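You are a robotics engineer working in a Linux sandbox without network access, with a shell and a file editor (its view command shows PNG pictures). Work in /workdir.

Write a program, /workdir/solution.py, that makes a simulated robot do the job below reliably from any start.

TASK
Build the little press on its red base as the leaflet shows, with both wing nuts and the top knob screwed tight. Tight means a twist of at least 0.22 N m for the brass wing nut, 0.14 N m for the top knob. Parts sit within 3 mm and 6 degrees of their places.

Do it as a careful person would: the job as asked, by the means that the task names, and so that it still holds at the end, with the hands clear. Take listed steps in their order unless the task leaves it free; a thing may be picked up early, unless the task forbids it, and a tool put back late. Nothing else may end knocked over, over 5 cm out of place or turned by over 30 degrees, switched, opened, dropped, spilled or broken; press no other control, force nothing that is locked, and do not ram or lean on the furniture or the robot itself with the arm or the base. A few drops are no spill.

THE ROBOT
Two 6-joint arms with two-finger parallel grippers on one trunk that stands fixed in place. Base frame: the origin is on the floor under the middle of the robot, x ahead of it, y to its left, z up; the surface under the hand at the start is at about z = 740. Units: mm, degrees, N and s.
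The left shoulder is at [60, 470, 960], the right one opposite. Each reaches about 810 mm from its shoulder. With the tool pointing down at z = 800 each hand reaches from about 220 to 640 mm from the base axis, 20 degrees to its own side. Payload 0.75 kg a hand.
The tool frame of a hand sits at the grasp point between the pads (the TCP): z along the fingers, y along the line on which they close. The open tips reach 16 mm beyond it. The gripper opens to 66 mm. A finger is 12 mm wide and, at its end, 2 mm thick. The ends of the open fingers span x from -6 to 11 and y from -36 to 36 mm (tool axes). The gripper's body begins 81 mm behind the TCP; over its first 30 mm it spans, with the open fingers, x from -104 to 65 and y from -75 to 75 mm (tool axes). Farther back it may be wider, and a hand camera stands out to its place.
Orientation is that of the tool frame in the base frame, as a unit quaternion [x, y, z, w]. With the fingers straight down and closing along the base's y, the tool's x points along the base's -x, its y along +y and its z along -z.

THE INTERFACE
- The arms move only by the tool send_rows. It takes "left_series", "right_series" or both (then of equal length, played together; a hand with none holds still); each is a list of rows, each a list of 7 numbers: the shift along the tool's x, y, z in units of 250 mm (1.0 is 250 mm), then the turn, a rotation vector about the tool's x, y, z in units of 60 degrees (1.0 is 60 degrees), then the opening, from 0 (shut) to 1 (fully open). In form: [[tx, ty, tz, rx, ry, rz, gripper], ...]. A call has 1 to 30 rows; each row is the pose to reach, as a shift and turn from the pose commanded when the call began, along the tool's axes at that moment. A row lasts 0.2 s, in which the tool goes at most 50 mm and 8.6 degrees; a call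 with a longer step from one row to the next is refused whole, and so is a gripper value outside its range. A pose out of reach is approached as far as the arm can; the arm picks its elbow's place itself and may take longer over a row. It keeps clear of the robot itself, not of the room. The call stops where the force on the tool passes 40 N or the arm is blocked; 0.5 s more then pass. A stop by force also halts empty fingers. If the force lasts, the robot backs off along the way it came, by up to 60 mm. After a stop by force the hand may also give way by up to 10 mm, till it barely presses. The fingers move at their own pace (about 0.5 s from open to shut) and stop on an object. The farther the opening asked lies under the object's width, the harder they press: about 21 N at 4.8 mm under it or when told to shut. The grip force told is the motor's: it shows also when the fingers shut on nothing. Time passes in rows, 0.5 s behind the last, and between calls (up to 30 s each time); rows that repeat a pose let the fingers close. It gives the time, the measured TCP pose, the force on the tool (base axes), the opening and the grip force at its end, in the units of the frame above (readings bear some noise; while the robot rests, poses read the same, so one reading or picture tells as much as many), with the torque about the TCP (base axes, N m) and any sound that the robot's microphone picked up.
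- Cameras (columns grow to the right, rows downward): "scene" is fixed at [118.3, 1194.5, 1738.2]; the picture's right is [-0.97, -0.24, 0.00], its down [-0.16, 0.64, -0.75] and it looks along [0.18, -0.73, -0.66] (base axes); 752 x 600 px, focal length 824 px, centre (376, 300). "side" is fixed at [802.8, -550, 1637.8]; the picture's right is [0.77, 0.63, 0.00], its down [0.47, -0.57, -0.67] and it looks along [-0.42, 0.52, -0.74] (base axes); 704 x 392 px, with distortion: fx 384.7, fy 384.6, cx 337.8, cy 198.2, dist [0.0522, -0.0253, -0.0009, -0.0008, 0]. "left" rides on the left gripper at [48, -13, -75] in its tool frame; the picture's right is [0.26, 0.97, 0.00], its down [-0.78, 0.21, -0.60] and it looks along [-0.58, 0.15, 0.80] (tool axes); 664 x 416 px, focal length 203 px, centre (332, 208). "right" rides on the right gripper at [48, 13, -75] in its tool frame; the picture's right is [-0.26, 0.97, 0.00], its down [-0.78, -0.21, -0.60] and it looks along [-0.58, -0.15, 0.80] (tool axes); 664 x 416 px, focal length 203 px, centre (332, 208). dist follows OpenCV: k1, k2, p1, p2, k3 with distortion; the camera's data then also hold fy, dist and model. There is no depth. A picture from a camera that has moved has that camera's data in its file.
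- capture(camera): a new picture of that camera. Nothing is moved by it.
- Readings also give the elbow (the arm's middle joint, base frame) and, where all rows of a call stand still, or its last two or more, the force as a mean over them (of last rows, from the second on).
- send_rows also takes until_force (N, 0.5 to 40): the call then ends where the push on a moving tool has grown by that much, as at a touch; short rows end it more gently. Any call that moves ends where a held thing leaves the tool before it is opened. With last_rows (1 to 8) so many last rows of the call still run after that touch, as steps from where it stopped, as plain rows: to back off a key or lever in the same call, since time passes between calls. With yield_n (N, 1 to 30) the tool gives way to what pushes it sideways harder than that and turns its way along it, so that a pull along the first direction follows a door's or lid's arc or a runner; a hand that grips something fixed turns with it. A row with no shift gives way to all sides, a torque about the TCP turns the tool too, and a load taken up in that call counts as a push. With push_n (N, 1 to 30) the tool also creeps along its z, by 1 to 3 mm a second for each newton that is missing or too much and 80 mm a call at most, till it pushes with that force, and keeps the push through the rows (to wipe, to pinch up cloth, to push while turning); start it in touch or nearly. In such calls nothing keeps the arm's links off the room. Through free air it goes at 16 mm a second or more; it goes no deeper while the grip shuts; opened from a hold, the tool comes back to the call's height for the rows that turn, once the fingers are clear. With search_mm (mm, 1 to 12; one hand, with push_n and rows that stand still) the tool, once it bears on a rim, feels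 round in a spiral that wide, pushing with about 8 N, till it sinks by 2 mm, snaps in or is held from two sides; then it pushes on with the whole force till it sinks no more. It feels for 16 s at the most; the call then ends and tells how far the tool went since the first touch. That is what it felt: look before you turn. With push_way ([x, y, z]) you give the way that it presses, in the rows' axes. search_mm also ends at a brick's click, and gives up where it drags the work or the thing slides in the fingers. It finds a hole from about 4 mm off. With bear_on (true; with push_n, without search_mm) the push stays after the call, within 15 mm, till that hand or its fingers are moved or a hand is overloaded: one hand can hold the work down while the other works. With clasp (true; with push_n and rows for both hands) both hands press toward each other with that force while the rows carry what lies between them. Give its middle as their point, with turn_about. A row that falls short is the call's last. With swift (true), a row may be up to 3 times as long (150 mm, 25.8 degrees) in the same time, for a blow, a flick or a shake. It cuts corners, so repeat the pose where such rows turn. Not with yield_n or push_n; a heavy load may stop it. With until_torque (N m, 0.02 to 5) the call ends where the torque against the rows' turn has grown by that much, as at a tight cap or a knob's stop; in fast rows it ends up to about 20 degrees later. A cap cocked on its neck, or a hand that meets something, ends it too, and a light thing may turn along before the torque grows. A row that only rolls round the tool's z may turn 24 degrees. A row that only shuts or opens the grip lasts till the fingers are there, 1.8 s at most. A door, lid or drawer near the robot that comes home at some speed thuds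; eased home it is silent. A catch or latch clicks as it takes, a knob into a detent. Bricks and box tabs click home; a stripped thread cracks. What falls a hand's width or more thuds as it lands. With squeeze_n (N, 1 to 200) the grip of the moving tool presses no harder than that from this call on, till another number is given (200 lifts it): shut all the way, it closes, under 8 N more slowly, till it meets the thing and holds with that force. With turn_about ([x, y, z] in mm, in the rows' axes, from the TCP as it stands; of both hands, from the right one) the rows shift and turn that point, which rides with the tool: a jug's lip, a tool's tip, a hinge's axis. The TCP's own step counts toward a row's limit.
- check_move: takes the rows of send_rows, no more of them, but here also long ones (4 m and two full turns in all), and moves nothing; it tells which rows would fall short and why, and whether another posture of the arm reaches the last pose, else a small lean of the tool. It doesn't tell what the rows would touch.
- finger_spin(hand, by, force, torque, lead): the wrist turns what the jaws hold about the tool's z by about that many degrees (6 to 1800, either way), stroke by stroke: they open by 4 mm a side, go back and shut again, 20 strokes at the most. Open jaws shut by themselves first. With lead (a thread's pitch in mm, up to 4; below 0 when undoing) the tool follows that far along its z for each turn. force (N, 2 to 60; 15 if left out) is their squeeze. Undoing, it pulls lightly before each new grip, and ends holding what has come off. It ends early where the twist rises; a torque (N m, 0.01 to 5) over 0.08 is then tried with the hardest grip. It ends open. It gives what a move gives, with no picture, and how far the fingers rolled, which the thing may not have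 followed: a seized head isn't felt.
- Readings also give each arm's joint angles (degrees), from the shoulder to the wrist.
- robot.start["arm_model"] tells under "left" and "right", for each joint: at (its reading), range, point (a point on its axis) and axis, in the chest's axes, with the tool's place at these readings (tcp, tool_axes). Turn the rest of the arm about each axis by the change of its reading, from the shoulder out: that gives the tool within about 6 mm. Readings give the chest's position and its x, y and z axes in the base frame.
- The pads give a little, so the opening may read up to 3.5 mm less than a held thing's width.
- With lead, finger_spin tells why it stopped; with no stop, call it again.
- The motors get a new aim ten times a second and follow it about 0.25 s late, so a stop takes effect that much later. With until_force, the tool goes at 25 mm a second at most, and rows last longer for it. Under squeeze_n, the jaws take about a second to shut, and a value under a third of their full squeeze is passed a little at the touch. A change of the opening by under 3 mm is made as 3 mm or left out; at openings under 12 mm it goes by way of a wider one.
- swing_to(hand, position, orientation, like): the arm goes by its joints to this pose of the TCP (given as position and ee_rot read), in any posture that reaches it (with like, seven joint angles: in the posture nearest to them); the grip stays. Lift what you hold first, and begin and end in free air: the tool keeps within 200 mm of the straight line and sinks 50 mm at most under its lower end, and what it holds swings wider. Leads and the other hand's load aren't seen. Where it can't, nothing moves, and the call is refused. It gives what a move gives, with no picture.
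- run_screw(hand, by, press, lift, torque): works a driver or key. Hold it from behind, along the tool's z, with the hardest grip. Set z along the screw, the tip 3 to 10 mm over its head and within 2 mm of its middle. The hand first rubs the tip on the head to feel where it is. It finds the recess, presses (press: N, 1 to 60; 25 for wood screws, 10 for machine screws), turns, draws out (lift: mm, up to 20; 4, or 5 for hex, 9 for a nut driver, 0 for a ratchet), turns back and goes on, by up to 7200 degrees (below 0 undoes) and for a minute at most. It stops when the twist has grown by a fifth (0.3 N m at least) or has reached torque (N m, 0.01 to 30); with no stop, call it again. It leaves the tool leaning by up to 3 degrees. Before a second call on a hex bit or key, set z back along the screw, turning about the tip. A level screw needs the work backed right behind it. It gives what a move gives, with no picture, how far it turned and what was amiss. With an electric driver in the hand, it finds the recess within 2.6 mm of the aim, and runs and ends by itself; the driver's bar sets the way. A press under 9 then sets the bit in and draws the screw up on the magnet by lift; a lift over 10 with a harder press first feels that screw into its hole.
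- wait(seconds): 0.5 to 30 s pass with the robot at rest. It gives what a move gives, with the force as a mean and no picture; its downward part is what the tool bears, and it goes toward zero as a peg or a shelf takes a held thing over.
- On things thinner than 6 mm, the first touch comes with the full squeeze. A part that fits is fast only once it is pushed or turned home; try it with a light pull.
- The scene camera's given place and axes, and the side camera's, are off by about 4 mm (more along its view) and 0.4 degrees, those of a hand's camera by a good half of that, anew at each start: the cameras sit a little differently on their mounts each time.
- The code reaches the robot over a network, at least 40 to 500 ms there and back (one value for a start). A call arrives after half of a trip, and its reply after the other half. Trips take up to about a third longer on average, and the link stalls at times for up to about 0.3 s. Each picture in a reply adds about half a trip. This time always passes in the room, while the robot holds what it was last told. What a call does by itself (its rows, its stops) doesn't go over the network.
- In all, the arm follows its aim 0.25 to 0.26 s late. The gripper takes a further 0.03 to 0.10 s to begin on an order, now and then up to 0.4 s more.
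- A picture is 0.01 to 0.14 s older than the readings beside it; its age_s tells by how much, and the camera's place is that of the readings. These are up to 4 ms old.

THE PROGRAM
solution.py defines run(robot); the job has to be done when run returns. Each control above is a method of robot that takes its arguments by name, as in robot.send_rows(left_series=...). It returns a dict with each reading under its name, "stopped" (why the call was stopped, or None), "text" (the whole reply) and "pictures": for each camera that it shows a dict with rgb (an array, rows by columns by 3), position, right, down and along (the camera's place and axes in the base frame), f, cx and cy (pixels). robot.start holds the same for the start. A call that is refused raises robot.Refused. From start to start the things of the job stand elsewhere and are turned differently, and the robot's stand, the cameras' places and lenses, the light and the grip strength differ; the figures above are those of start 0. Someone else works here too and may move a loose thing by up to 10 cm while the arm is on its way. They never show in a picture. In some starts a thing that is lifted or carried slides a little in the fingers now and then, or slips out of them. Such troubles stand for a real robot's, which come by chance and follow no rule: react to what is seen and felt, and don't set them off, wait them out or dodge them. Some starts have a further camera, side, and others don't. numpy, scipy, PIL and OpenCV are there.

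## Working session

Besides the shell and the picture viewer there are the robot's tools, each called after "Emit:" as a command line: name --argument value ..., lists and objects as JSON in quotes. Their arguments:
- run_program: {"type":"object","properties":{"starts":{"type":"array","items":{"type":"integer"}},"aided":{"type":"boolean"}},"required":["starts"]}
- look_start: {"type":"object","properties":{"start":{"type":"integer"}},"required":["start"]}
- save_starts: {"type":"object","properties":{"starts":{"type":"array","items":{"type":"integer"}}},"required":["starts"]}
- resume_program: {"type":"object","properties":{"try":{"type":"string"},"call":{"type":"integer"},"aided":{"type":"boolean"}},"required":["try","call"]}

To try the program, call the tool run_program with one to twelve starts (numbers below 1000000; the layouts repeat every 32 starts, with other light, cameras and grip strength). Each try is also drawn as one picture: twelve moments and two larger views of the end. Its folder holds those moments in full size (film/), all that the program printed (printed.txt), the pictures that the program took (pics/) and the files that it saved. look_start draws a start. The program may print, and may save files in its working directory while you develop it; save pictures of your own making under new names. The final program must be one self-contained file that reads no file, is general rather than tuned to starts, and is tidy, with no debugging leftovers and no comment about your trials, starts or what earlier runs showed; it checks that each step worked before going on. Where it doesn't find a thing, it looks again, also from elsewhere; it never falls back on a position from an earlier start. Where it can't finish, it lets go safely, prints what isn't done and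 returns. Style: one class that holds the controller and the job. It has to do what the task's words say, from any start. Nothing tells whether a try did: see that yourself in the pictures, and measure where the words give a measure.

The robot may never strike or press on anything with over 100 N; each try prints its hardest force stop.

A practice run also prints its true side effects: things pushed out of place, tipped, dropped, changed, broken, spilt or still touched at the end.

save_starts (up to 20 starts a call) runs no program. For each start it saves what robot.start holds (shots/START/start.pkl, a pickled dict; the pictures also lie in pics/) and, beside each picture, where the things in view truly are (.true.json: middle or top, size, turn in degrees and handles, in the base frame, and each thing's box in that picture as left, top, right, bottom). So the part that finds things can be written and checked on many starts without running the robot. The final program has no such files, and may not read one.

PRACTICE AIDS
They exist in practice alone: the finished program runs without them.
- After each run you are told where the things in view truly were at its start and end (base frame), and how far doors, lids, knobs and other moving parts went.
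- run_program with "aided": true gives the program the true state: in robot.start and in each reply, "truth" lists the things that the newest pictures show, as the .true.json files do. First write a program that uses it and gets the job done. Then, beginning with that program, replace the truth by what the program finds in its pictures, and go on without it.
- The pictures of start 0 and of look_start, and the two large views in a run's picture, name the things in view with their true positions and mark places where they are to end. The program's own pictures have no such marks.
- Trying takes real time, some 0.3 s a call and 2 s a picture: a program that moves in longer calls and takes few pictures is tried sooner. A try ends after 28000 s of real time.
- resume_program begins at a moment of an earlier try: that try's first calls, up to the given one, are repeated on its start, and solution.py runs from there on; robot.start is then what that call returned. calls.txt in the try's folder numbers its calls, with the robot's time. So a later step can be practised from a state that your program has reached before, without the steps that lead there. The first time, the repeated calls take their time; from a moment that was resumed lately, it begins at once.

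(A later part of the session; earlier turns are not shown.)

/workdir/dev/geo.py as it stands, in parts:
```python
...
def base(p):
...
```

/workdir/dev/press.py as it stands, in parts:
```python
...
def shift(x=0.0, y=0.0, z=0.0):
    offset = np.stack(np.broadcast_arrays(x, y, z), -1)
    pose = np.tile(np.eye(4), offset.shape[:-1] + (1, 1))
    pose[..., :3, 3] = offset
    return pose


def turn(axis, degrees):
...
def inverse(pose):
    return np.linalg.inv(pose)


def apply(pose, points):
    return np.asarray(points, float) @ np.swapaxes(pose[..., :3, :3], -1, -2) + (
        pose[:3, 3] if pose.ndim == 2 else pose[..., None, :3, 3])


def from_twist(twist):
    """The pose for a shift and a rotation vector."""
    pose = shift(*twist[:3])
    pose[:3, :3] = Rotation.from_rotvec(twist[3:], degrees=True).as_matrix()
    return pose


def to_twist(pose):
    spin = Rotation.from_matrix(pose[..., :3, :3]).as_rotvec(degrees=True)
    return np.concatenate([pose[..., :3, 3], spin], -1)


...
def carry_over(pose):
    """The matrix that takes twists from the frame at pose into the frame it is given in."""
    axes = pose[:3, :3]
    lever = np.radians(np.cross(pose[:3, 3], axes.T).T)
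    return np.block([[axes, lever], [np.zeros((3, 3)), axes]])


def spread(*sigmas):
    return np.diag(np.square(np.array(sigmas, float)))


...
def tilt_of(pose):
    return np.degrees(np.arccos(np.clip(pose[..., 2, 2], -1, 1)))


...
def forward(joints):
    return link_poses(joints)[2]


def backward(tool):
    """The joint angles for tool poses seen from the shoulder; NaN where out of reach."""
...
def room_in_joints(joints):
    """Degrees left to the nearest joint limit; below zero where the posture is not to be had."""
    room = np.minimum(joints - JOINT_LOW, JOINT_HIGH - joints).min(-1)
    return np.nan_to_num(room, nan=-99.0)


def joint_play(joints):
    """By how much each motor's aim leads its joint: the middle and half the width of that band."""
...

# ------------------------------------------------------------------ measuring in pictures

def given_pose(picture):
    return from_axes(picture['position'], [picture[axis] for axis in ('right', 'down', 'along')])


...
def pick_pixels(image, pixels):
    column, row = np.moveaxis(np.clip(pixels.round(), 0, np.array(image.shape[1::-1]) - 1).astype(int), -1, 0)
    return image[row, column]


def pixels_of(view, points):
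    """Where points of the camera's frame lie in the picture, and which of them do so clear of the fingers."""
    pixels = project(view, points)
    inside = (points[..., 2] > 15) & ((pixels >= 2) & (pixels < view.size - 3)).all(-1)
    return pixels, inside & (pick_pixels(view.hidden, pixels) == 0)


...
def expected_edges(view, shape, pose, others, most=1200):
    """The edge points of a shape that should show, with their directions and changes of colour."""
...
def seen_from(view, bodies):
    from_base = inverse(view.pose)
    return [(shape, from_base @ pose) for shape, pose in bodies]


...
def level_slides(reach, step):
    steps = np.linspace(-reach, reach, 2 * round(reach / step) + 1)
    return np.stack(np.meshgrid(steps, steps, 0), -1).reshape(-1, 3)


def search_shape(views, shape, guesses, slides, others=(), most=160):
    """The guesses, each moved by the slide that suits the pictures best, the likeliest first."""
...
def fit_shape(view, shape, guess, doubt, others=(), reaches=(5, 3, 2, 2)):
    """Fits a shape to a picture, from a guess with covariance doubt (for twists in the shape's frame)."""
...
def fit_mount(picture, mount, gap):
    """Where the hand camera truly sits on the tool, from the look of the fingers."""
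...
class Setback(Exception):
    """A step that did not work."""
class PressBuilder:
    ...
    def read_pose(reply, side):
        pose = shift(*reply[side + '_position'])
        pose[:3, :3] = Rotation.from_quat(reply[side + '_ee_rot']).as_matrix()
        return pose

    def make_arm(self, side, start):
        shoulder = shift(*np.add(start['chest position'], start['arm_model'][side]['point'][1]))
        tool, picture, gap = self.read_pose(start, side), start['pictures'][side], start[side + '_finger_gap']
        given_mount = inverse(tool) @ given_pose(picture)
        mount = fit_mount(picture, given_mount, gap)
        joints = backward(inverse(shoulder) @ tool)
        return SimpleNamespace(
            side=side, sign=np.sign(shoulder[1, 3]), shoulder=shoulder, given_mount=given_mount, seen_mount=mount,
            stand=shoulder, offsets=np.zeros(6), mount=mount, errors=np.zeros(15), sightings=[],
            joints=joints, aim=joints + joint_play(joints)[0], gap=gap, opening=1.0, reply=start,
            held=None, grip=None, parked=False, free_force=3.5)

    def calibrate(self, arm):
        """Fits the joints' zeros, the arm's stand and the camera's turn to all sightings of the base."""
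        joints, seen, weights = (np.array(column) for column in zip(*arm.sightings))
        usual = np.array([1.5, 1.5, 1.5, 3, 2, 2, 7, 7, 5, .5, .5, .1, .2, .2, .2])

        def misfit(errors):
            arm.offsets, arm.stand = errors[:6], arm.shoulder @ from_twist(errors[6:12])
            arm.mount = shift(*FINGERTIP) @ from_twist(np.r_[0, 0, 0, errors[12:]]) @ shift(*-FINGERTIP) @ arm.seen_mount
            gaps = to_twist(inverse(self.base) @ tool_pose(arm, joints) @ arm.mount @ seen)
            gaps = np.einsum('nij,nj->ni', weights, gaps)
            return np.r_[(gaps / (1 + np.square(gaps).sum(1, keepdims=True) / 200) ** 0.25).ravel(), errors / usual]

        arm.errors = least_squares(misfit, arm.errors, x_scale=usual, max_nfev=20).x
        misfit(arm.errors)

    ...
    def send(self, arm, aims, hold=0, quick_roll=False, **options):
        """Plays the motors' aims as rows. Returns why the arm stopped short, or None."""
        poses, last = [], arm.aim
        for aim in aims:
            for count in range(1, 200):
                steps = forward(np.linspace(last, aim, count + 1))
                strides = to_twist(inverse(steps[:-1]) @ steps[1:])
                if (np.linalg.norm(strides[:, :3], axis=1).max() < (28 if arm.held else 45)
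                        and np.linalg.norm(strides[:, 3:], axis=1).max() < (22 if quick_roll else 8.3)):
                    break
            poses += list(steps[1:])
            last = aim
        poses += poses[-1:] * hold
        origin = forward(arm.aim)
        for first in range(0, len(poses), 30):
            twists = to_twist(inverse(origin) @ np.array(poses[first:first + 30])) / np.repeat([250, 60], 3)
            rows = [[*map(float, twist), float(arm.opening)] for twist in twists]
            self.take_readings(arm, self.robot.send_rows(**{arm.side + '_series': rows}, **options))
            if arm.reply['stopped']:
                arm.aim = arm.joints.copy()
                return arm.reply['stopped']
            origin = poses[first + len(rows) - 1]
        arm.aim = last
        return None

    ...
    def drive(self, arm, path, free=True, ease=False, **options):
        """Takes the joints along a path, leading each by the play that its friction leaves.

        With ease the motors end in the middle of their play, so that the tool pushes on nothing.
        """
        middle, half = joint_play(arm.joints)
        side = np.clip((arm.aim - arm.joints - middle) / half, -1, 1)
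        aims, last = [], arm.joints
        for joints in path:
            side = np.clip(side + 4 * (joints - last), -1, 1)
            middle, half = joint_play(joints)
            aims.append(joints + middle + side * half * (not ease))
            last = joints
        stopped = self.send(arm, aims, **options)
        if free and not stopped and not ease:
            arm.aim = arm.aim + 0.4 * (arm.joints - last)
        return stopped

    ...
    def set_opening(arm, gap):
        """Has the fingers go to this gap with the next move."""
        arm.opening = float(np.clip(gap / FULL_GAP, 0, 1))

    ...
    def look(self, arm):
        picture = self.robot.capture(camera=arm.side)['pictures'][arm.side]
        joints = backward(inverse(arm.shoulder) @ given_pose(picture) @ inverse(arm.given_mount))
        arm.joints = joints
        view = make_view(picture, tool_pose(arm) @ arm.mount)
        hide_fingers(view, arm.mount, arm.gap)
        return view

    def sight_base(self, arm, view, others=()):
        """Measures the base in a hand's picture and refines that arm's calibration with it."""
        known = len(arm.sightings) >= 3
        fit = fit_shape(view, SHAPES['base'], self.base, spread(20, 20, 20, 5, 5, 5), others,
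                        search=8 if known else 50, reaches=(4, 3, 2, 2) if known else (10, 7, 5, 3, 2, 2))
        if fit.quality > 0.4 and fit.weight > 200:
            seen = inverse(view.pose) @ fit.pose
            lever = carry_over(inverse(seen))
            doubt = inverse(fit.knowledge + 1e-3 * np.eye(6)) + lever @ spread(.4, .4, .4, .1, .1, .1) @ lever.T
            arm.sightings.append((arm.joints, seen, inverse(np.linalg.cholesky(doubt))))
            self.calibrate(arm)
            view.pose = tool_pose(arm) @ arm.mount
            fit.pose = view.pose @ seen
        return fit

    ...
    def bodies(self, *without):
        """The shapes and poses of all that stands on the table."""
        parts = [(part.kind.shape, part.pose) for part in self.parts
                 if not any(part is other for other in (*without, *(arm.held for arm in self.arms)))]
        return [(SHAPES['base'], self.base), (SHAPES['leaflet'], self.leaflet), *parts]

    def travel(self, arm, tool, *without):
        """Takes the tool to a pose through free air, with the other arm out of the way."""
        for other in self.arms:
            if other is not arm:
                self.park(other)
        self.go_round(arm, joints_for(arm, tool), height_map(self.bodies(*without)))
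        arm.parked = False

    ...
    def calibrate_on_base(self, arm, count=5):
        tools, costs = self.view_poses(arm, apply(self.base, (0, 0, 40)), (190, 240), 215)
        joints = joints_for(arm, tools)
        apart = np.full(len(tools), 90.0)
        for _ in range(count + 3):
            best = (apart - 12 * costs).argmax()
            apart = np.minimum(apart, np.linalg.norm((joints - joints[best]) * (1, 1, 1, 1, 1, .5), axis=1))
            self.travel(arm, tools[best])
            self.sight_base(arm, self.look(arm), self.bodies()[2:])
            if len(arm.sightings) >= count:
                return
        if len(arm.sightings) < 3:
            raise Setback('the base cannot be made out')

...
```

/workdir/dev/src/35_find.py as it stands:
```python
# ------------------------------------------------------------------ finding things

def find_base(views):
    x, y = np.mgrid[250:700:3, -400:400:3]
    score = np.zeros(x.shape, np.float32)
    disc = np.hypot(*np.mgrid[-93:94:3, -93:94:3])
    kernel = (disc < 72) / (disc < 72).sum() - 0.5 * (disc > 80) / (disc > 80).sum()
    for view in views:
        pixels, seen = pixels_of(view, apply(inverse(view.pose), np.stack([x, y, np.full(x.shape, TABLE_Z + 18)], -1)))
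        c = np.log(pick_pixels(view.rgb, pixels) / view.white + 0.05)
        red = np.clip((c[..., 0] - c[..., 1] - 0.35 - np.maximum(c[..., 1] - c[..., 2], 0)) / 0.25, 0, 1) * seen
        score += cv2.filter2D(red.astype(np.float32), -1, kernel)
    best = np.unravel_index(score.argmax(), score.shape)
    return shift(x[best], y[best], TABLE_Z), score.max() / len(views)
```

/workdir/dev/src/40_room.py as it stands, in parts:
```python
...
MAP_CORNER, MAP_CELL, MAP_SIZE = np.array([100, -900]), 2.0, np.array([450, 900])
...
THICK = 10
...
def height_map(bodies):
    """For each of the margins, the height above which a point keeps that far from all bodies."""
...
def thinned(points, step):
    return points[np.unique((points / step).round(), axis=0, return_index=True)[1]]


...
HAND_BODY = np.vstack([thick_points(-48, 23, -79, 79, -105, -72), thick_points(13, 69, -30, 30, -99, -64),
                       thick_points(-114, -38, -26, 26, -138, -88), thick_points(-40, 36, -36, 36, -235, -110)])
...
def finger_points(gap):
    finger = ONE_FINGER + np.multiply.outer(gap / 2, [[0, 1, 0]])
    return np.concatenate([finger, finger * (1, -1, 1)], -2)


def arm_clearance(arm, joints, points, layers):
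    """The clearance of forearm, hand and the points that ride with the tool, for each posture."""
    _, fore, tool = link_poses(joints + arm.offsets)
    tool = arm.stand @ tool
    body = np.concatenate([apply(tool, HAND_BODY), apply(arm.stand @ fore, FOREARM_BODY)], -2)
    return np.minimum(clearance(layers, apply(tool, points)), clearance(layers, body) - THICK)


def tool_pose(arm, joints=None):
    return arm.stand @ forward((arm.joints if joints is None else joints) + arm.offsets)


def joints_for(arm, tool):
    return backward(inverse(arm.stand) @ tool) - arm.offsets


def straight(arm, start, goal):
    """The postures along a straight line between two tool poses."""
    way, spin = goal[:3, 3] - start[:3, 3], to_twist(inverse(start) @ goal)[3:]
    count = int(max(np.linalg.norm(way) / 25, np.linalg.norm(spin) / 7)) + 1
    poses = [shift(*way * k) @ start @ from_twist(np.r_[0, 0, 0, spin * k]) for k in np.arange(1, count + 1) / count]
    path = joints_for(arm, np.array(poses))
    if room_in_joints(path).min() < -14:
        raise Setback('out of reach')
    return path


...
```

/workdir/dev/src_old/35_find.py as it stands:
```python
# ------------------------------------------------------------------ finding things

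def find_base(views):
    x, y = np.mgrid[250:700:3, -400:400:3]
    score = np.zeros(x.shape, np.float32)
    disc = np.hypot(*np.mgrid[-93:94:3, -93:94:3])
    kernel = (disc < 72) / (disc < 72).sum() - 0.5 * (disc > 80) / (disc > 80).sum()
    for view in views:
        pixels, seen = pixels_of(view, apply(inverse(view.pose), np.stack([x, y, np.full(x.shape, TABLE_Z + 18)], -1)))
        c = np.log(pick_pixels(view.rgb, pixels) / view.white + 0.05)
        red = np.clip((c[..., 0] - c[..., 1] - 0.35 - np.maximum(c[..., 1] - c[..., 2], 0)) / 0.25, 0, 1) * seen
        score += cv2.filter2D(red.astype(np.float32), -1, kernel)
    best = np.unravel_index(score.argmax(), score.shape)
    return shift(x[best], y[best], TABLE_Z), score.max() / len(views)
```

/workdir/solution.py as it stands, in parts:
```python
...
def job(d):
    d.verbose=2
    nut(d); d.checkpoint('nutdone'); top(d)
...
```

View /workdir/view/a.png

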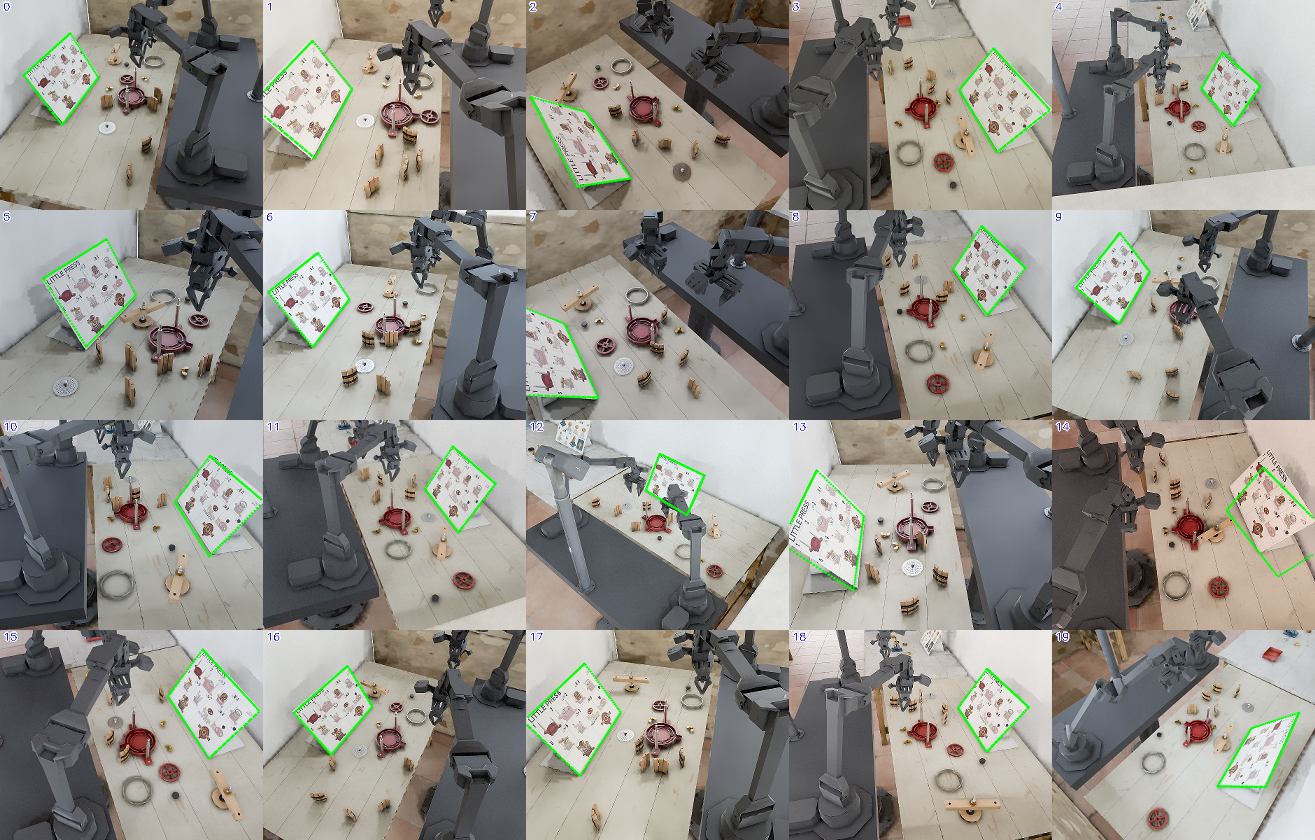

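```bash
cd /workdir/dev; mv src/35_find.py src/55_find.py; cat > src/50_plan.py <<'E'
# ------------------------------------------------------------------ grasps and plans

PAD = np.array([3.6, 0.0, 11.0])
RELAY_COST = 5.0
FIRST_TURN = 60
BEAM_SEAT = shift(z=74) @ turn(Z, 90)


def around(angles, x=0.0, z=0.0):
    """Places at radius x and height z whose y lies along the radius."""
    return turn(Z, np.array(angles, float)) @ shift(x, 0, z) @ turn(Z, -90)


def grasp_family(places, width, most_lean, cost=0.0, final=True):
    """Tool poses that close along the y of the places. Only final ones can bring a part into the press."""
    leans = np.unique(np.linspace(-most_lean, most_lean, 2 * round(most_lean / 10.5) + 1))
    return [(place @ turn(Z, half) @ turn(Y, lean) @ DOWN @ shift(*-PAD), width, cost, final)
            for place in places for half in (0, 180) for lean in leans]


def resting(shape, tilt):
    """The pose of a shape, tilted so, that lies on the table with its middle over the origin."""
    corners = apply(tilt, shape.corners)
    return shift(*-(corners.min(0) + corners.max(0))[:2] / 2, -corners[:, 2].min()) @ tilt


def make_kind(name, seats, grasps, period, entry, spare, look_alike=0, drop=0.0, foot=(0, 0, 0), pitch=0.0,
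              axis=X, rests=(0,), rolls=(0,), puts=((0, 0),)):
    """What there is to know about one kind of part.

    seats: its places on the base; drop: how high over them it is let go; entry: how much higher
    its point foot first meets them; period and look_alike: the turns after which it fits and looks
    the same again; spare: how much wider than the part the fingers open; pitch: that of its thread;
    rests: the tilts about axis in which it may lie, and rolls: how it may then roll;
    puts: the tilts in which it may be set down, each with the one in which it then comes to rest.
    """
    shape = SHAPES[name]
    points = thinned(shape.points, 7)
    nearness = cKDTree(points)
    grasps = [grasp for grasp in grasps if nearness.query(apply(grasp[0], HAND_BODY))[0].min() > THICK + 8]
    poses, widths, costs, final = (np.array(column) for column in zip(*grasps))
    lies = []
    for tilt in rests:
        for roll in rolls if tilt == 90 else (0,):
            rest = resting(shape, turn(axis, tilt) @ turn(Z, roll))
            span = 360 if tilt % 180 else look_alike
            count = max(1, round(np.radians(span) * np.hypot(*apply(rest, points)[:, :2].T).max() / 7.5))
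            lies.append(turn(Z, (np.arange(count) - count // 2) * span / count) @ rest)
    return SimpleNamespace(
        name=name, shape=shape, points=points, radius=np.hypot(*points[:, :2].T).max(), seats=seats,
        middle=(points.min(0) + points.max(0)) / 2, turns=turn(Z, np.arange(0, 360, period)), round=period <= 20,
        entry=entry, spare=spare, drop=drop, foot=foot, pitch=pitch, lies=lies,
        rests=[resting(shape, turn(axis, tilt)) for tilt in rests],
        stands=np.array([[resting(shape, turn(axis, tilt)) for tilt in put] for put in puts]),
        grasps=poses, widths=widths, costs=costs, final=final)


HALF_ROUND = range(0, 180, 30)
KINDS = {kind.name: kind for kind in (
    make_kind('plate', [shift(z=FLOOR_Z)], grasp_family(around(HALF_ROUND, z=18), 15.4, 52),
              period=15, entry=6, spare=24),
    make_kind('stave', list(turn(Z, np.arange(5) * 72) @ shift(STAVE_RADIUS, 0, FLOOR_Z)),
              grasp_family(shift(-STAVE_RADIUS) @ around([0], 50.3, 70), 8, 70)
              + grasp_family(shift(-STAVE_RADIUS) @ around([-22, 22], 50.3, 70), 8, 70, 0.7)
              + grasp_family([shift(-3.5, 0, 70)], 57, 126, 4),
              period=360, entry=7.5, spare=20, look_alike=360,
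              axis=Y, rests=(0, 90, -90), puts=((0, 0), (90, 90), (-90, -90))),
    make_kind('hoop', [shift(z=72)], grasp_family(around(range(0, 360, 20), 58.1, 10), 3.2, 42),
              period=20, entry=5, spare=20, drop=19),
    make_kind('beam', [BEAM_SEAT],
              grasp_family(around([90], z=59), 32, 63) + grasp_family(around(HALF_ROUND, z=82), 13, 63, 2, False),
              period=180, entry=31, spare=24, look_alike=180, foot=(0, 0, 50)),
    make_kind('nut', [shift(0, side * POST_Y, 145.5) for side in (-1, 1)],
              grasp_family(around([0], z=14.5), 41.5, 168)
              + grasp_family([shift(z=5.6) @ turn(X, -90) @ shift(z=2)], 11.3, 32, 3, False),
              period=15, entry=2, spare=16, look_alike=180, drop=7.5, pitch=1.25,
              rests=(0, 90, 119), rolls=(0, -14, 14), puts=((0, 0), (18, 0), (35, 0), (90, 90), (119, 119))),
    make_kind('wheel', [BEAM_SEAT @ shift(z=96)],
              grasp_family(around([a + b for a in (22, 45, 68) for b in range(0, 360, 90)], 41, 7), 8, 50),
              period=90, entry=13.5, spare=18, look_alike=90),
    make_kind('knob', [BEAM_SEAT @ shift(z=108)],
              grasp_family(around(HALF_ROUND[1:], z=18), 26, 52) + grasp_family(around([0], z=18), 26, 179),
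              period=15, entry=2, spare=20, drop=6, pitch=1.0,
              rests=(0, 62, 90, 180), puts=((0, 0), (18, 0), (62, 62), (90, 90))))}


def nearest_rest(kind, pose):
    return max(kind.rests, key=lambda rest: rest[2, :3] @ pose[2, :3])


def spot_of(kind, pose):
    """The place on the table at which a part's nearest way to rest comes nearest to pose."""
    rest = nearest_rest(kind, pose)
    spot = pose @ inverse(rest)
    yaw = turn(Z, np.degrees(np.arctan2(spot[1, 0] - spot[0, 1], spot[0, 0] + spot[1, 1])))
    return shift(*(apply(pose, kind.middle) - apply(yaw @ rest, kind.middle))[:2], TABLE_Z) @ yaw


def levelled(part):
    """A part's pose without the slant that it cannot have, or need not be gripped with, on the table."""
    kind, pose = part.kind, part.pose
    level = spot_of(kind, pose) @ nearest_rest(kind, pose)
    rise = apply(pose, kind.middle)[2] - apply(level, kind.middle)[2]
    return shift(z=rise) @ level if rise < 5 and level[2, :3] @ pose[2, :3] > 0.92 else pose


def station_costs(arm, tools, gaps, lift, layers, leeway):
    """How awkward each tool pose is, with the way up from it; infinite where it is not to be had."""
    lean = 180 - tilt_of(tools)
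    costs, gaps = np.full(lean.shape, np.inf), np.broadcast_to(gaps, lean.shape)
    steep = lean < 75
    tools, gaps = tools[steep], gaps[steep]
    joints = joints_for(arm, tools)
    room = np.minimum(room_in_joints(joints), room_in_joints(joints_for(arm, shift(z=lift) @ tools)))
    awkward = np.square(np.maximum(10 - room, 0) / 7) + np.square(lean[steep] / 30) + np.square(joints[:, 5] / 170)
    awkward[room < -5] = np.inf
    open_ones = np.flatnonzero(room >= -5)
    for first in range(0, len(open_ones), 300):
        some = open_ones[first:first + 300]
        clear = arm_clearance(arm, joints[some], finger_points(gaps[some]), layers)
        awkward[some] += np.where(clear < 0, np.inf, 12 * np.square(np.maximum(1 - clear / leeway, 0)))
    costs[steep] = awkward
    return costs


def grasp_costs(arms, kind, poses, spare, lift, layers, leeway=8):
    """The cost of each grasp on a part at each of the poses: poses by arms by grasps."""
    gaps = np.minimum(kind.widths + spare, FULL_GAP)
    return np.array([[station_costs(arm, pose @ kind.grasps, gaps, lift, layers, leeway) for arm in arms]
                     for pose in poses]).reshape(len(poses), len(arms), len(gaps))


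def goal_costs(arms, kind, seat, layers):
    """The poses in which a part may be let go over a seat, and the cost of each grasp there."""
    goals = shift(z=kind.drop) @ seat @ kind.turns
    costs = np.where(kind.final, grasp_costs(arms, kind, goals, 10, kind.entry + 25, layers, 3.5), np.inf)
    if kind.pitch:
        steps = FIRST_TURN * len(goals) // 360
        costs = np.max([np.roll(costs, step, 0) for step in range(steps + 1)], 0)
        for number, arm in enumerate(arms):
            roll = joints_for(arm, goals[:, None] @ kind.grasps)[..., 5]
            costs[:, number][roll > JOINT_HIGH[5] - FIRST_TURN] = np.inf
    return goals, costs


def free_spots(kind, layers, count=12):
    """Poses on the table, spread out, at which a part may be set down."""
    taken = (layers[..., 0] > TABLE_Z).astype(np.uint8)
    free = cv2.distanceTransform(1 - taken, cv2.DIST_L2, 3) * MAP_CELL - kind.radius
    spots = np.mgrid[290:580:10, -420:421:10].reshape(2, -1).T
    spots = spots[spots[:, 0] > 280 + min(kind.radius, 45)]
    free = free[tuple(((spots - MAP_CORNER) / MAP_CELL).astype(int).T)]
    merit = np.where(free > 14, np.minimum(free, 45) - np.abs(spots[:, 1]) / 12 - spots[:, 0] / 20, -np.inf)
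    chosen = []
    while len(chosen) < count and np.isfinite(merit.max()):
        chosen.append(spots[merit.argmax()])
        merit[np.linalg.norm(spots - chosen[-1], axis=1) < 85] = -np.inf
    yaws = np.arange(0, 360, 30 if len(kind.grasps) < 150 else 72)
    return np.array([shift(*spot, TABLE_Z) @ turn(Z, yaw) for spot in chosen for yaw in yaws]).reshape(-1, 4, 4)


def relay_costs(arms, kind, at_goals, layers, upright_only):
    """The poses in which a part may be set down, those it then rests in, and the cost of going on by them."""
    spots = free_spots(kind, layers)
    ways = kind.stands[:1] if upright_only else kind.stands
    puts, stands = (np.concatenate([spots @ way for way in ways[:, k]]) for k in (0, 1))
    at_puts = grasp_costs(arms, kind, puts, kind.spare, 15, layers)
    at_stands = at_puts[cKDTree(puts.reshape(-1, 16)).query(stands.reshape(-1, 16))[1]] + kind.costs
    finish = np.where((tilt_of(stands) < 10)[:, None, None], at_goals.min(0), np.inf)
    via = np.full(at_puts.shape, np.inf)
    for _ in range(3):
        rest = (at_stands + np.minimum(finish, via.min(0, initial=np.inf))).min((1, 2), keepdims=True)
        via = at_puts + rest + RELAY_COST
    return puts, stands, via


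def plan_leg(arms, part, at_start, targets, rests, onward):
    """The best of the moves that take a part to one of the targets, from which the onward costs are given."""
    total = at_start + onward
    target, arm, grasp = np.unravel_index(total.argmin(), total.shape)
    return SimpleNamespace(part=part, cost=total.min(), arm=arms[arm], grasp=part.kind.grasps[grasp], seat=None,
                           width=part.kind.widths[grasp], target=targets[target], rest=rests[target])


E
cat > src/55_find.py <<'E'
# ------------------------------------------------------------------ finding things

def find_base(views):
    """The base's place: the middle of the reddest disc of its size on the table, refined by its edges."""
    x, y = np.mgrid[250:700:3, -400:400:3]
    score = np.zeros(x.shape, np.float32)
    disc = np.hypot(*np.mgrid[-93:94:3, -93:94:3])
    kernel = (disc < 72) / (disc < 72).sum() - 0.5 * (disc > 80) / (disc > 80).sum()
    for view in views:
        pixels, seen = pixels_of(view, apply(inverse(view.pose), np.stack([x, y, np.full(x.shape, TABLE_Z + 18)], -1)))
        c = np.log(pick_pixels(view.rgb, pixels) / view.white + 0.05)
        red = np.clip((c[..., 0] - c[..., 1] - 0.35 - np.maximum(c[..., 1] - c[..., 2], 0)) / 0.25, 0, 1) * seen
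        score += cv2.filter2D(red.astype(np.float32), -1, kernel)
    best = np.unravel_index(score.argmax(), score.shape)
    fits = [fit_base(view, shift(x[best], y[best], TABLE_Z), spread(10, 10, .1, .1, .1, .1), 30) for view in views]
    fit = max(fits, key=lambda fit: fit.quality * (fit.weight > 150))
    return shift(*fit.pose[:2, 3], TABLE_Z) if fit.quality > 0.3 else None


def fit_base(view, guess, doubt, reach, others=(), reaches=(5, 3, 2, 2)):
    slides = level_slides(reach, max(1.5, reach / 18))
    guess = search_shape([view], SHAPES['base'], [guess], slides, others, 400)[0]
    return fit_shape(view, SHAPES['base'], guess, doubt, others, reaches)


def find_leaflet(views, base):
    """The pose of the leaflet, which stands behind the base, or None."""
    shape, guesses = SHAPES['leaflet'], base @ shift(280) @ turn(Z, np.arange(-24, 25, 2))
    fits = [fit_shape(view, shape, search_shape([view], shape, guesses, level_slides(140, 4))[0],
                      spread(10, 10, 3, .3, 1, 2)) for view in views]
    best = max(fits, key=lambda fit: fit.quality * (fit.weight > 70))
    return best.pose if best.quality > 0.5 else None


def fit_part(view, kind, guess, doubt, others):
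    """Fits a part to a picture, doubt being given along the base's axes."""
    level = np.kron(np.eye(2), guess[:3, :3].T)
    doubt = level @ doubt @ level.T + spread(0, 0, 0, 0, 0, 5 * kind.round)
    fit = fit_shape(view, kind.shape, guess, doubt, others)
    fit.sound = fit.quality > 0.3 and fit.weight > 12
    return fit


def fit_resting(views, kind, spot, reach, others, rests=None):
    """Fits a part that lies near a spot on the table, in whichever way. Returns its fit in each view."""
    guesses = np.concatenate([spot @ lies for lies in kind.lies[:rests]])
    guesses = search_shape(views, kind.shape, guesses, level_slides(reach, 1.5), others, 100)[:3]
    tries = [[fit_part(view, kind, guess, spread(4, 4, 1, *[.7 + tilt_of(guess) / 30] * 2, 8), others)
              for view in views] for guess in guesses]
    return max(tries, key=lambda fits: sum(fit.quality * fit.sound for fit in fits))


def nearest_views(views, kind, spot, others, count=3):
    """The views that show most of a part at a spot."""
    shown = [expected_edges(view, kind.shape, inverse(view.pose) @ spot @ kind.rests[0], seen_from(view, others)).weight.sum()
             * view.focal / (inverse(view.pose) @ spot)[2, 3] for view in views]
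    return [views[number] for number in np.argsort(shown)[::-1][:count] if shown[number] > 0]


def identify(views, kind, place, others):
    """The pose of a part of this kind near a place on the table, and how well it fits the pictures."""
    spot = shift(*place, TABLE_Z)
    views = nearest_views(views, kind, spot, others)
    if not views:
        return spot, 0.0
    fits = fit_resting(views, kind, spot, 12, others)
    return max(fits, key=lambda fit: fit.quality * fit.sound).pose, np.mean([fit.quality * fit.sound for fit in fits])


E
python - <<'E'
p='/workdir/dev/src/40_room.py'; s=open(p).read()
s=s.replace("raise Setback(","raise RuntimeError(")
open(p,'w').write(s)
E
cat > src/60_control.py <<'E'
# ------------------------------------------------------------------ the controller and the job

PARKED = np.array([28.0, -28, 113, 0, 95, 0])
SURVEY = np.array([[-30.0, 15, 80, 0, 100, 0], [-45, 15, 80, 0, 40, -150], [-15, 0, 110, 0, 40, -150],
                   [15, 0, 95, 0, 55, -150]])
ELSEWHERE = np.array([[0, 0, 0, 0, 0, 0], [8, 0, 0, 0, 8, 55], [-6, -12, 16, 0, 5, 110]])
TIGHT = {'nut': 0.36, 'knob': 0.24}
MOST_SETBACKS = 24
MOST_MOVES = 70


class PressBuilder:
    """Drives the two arms through the job. A step that does not work raises RuntimeError."""

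    def __init__(self, robot):
        self.robot = robot
        self.arms = [self.make_arm(side, robot.start) for side in ('left', 'right')]
        self.base = self.leaflet = None
        self.parts = []
        self.shunned = {name: np.zeros((2, len(kind.grasps))) for name, kind in KINDS.items()}

    # -------------------------------------------------------------- arms and their calibration

    @staticmethod
    def read_pose(reply, side):
        pose = shift(*reply[side + '_position'])
        pose[:3, :3] = Rotation.from_quat(reply[side + '_ee_rot']).as_matrix()
        return pose

    def make_arm(self, side, start):
        shoulder = shift(*np.add(start['chest position'], start['arm_model'][side]['point'][1]))
        tool, picture, gap = self.read_pose(start, side), start['pictures'][side], start[side + '_finger_gap']
        given_mount = inverse(tool) @ given_pose(picture)
        mount = fit_mount(picture, given_mount, gap)
        joints, sign = backward(inverse(shoulder) @ tool), np.sign(shoulder[1, 3])
        return SimpleNamespace(
            side=side, mirror=np.array([sign, 1, 1, sign, 1, sign]), shoulder=shoulder, given_mount=given_mount,
            seen_mount=mount, stand=shoulder, offsets=np.zeros(6), mount=mount, errors=np.zeros(15), sightings=[],
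            joints=joints, aim=joints + joint_play(joints)[0], gap=gap, opening=1.0, reply=start,
            held=None, grip=None, plan=None, parked=False, free_force=3.5)

    def calibrate(self, arm):
        """Fits the joints' zeros, the arm's stand and the camera's turn to all sightings of the base."""
        joints, seen, weights = (np.array(column) for column in zip(*arm.sightings))
        usual = np.array([1.5, 1.5, 1.5, 3, 2, 2, 7, 7, 5, .5, .5, .1, .2, .2, .2])

        def misfit(errors):
            arm.offsets, arm.stand = errors[:6], arm.shoulder @ from_twist(errors[6:12])
            arm.mount = shift(*FINGERTIP) @ from_twist(np.r_[0, 0, 0, errors[12:]]) @ shift(*-FINGERTIP) @ arm.seen_mount
            gaps = to_twist(inverse(self.base) @ tool_pose(arm, joints) @ arm.mount @ seen)
            gaps = np.einsum('nij,nj->ni', weights, gaps)
            return np.r_[(gaps / (1 + np.square(gaps).sum(1, keepdims=True) / 200) ** 0.25).ravel(), errors / usual]

        arm.errors = least_squares(misfit, arm.errors, x_scale=usual, max_nfev=20).x
        misfit(arm.errors)

    def sight_base(self, arm, view):
        """Measures the base in a hand's picture and refines that arm's calibration with it."""
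        known = len(arm.sightings) >= 3
        fit = fit_base(view, self.base, spread(20, 20, 20, 5, 5, 5), 8 if known else 50,
                       reaches=(4, 3, 2, 2) if known else (10, 7, 5, 3, 2, 2))
        if fit.quality > 0.4 and fit.weight > 200:
            seen = inverse(view.pose) @ fit.pose
            lever = carry_over(inverse(seen))
            doubt = inverse(fit.knowledge + 1e-3 * np.eye(6)) + lever @ spread(.4, .4, .4, .1, .1, .1) @ lever.T
            arm.sightings.append((arm.joints, seen, inverse(np.linalg.cholesky(doubt))))
            self.calibrate(arm)
        return fit

    def calibrate_on_base(self, arm, count=5):
        """Looks at the base from postures as unlike each other as can be."""
        tools = np.array([self.base @ shift(z=40) @ turn(Z, yaw) @ turn(Y, lean) @ DOWN @ shift(-15, 0, -away)
                          for yaw in range(0, 360, 30) for lean in (-40, -25, -10, 10, 25, 40) for away in (190, 240)])
        costs = station_costs(arm, tools, FULL_GAP, 0, height_map(self.bodies()), 22)
        usable = (costs < 4) & (tools[:, 2, 3] > TABLE_Z + 215)
        tools, costs = tools[usable], costs[usable]
        joints = joints_for(arm, tools)
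        apart = np.full(len(tools), 90.0)
        for _ in range(min(count + 5, len(tools))):
            best = (apart - 12 * costs).argmax()
            apart = np.minimum(apart, np.linalg.norm((joints - joints[best]) * (1, 1, 1, 1, 1, .5), axis=1))
            self.travel(arm, tools[best])
            self.sight_base(arm, self.look(arm))
            if len(arm.sightings) >= count:
                return
        if len(arm.sightings) < 3:
            raise RuntimeError('the base cannot be made out')

    # -------------------------------------------------------------- moving

    def send(self, arm, aims, hold=0, **options):
        """Plays the motors' aims as rows. Returns why the arm stopped short, or None."""
        poses, last = [], arm.aim
        for aim in aims:
            most_turn = 22 if np.allclose(aim[:5], last[:5]) else 8.3
            for count in range(1 + int(abs(aim - last).max() / 90), 200):
                steps = forward(np.linspace(last, aim, count + 1))
                strides = to_twist(inverse(steps[:-1]) @ steps[1:])
                if (np.linalg.norm(strides[:, :3], axis=1).max() < (28 if arm.held else 45)
                        and np.linalg.norm(strides[:, 3:], axis=1).max() < most_turn):
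                    break
            poses += list(steps[1:])
            last = aim
        poses += poses[-1:] * hold
        for first in range(0, len(poses), 30):
            some = np.array(poses[first:first + 30])
            twists = to_twist(inverse(forward(arm.aim)) @ some) / np.repeat([250, 60], 3)
            rows = [[*map(float, twist), float(arm.opening)] for twist in twists]
            arm.reply = self.robot.send_rows(**{arm.side + '_series': rows}, **options)
            arm.gap = arm.reply[arm.side + '_finger_gap']
            arm.joints = backward(inverse(arm.shoulder) @ self.read_pose(arm.reply, arm.side))
            arm.aim = arm.joints.copy() if arm.reply['stopped'] else backward(some[-1])
            if arm.held and arm.gap < arm.plan.width / 2:
                self.forget(arm.held)
                arm.held = None
                raise RuntimeError('it slipped out of the fingers')
            if arm.reply['stopped']:
                return arm.reply['stopped']
        arm.aim = last
        return None

    def drive(self, arm, path, free=True, ease=False, **options):
        """Takes the joints along a path, leading each by the play that its friction leaves.

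        With ease the motors end in the middle of their play, so that the tool pushes on nothing.
        """
        middle, half = joint_play(arm.joints)
        side = np.clip((arm.aim - arm.joints - middle) / half, -1, 1)
        aims, last = [], arm.joints
        for joints in path:
            side = np.clip(side + 4 * (joints - last), -1, 1)
            middle, half = joint_play(joints)
            aims.append(joints + middle + side * half * (not ease))
            last = joints
        if self.send(arm, aims, **options):
            raise RuntimeError('the arm was stopped on its way')

    @staticmethod
    def set_opening(arm, gap):
        """Has the fingers go to this gap with the next move."""
        arm.opening = float(np.clip(gap / FULL_GAP, 0, 1))

    def set_gap(self, arm, gap, **options):
        self.set_opening(arm, gap)
        self.send(arm, [arm.aim], **options)

E
grep -n "0.4 \* (arm.joints - last)" -B3 -A3 src_old/60_control.py
```

```text
95-            last = joints
96-        stopped = self.send(arm, aims, **options)
97-        if free and not stopped and not ease:
98:            arm.aim = arm.aim + 0.4 * (arm.joints - last)
99-        return stopped
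100-
101-    @staticmethod
```

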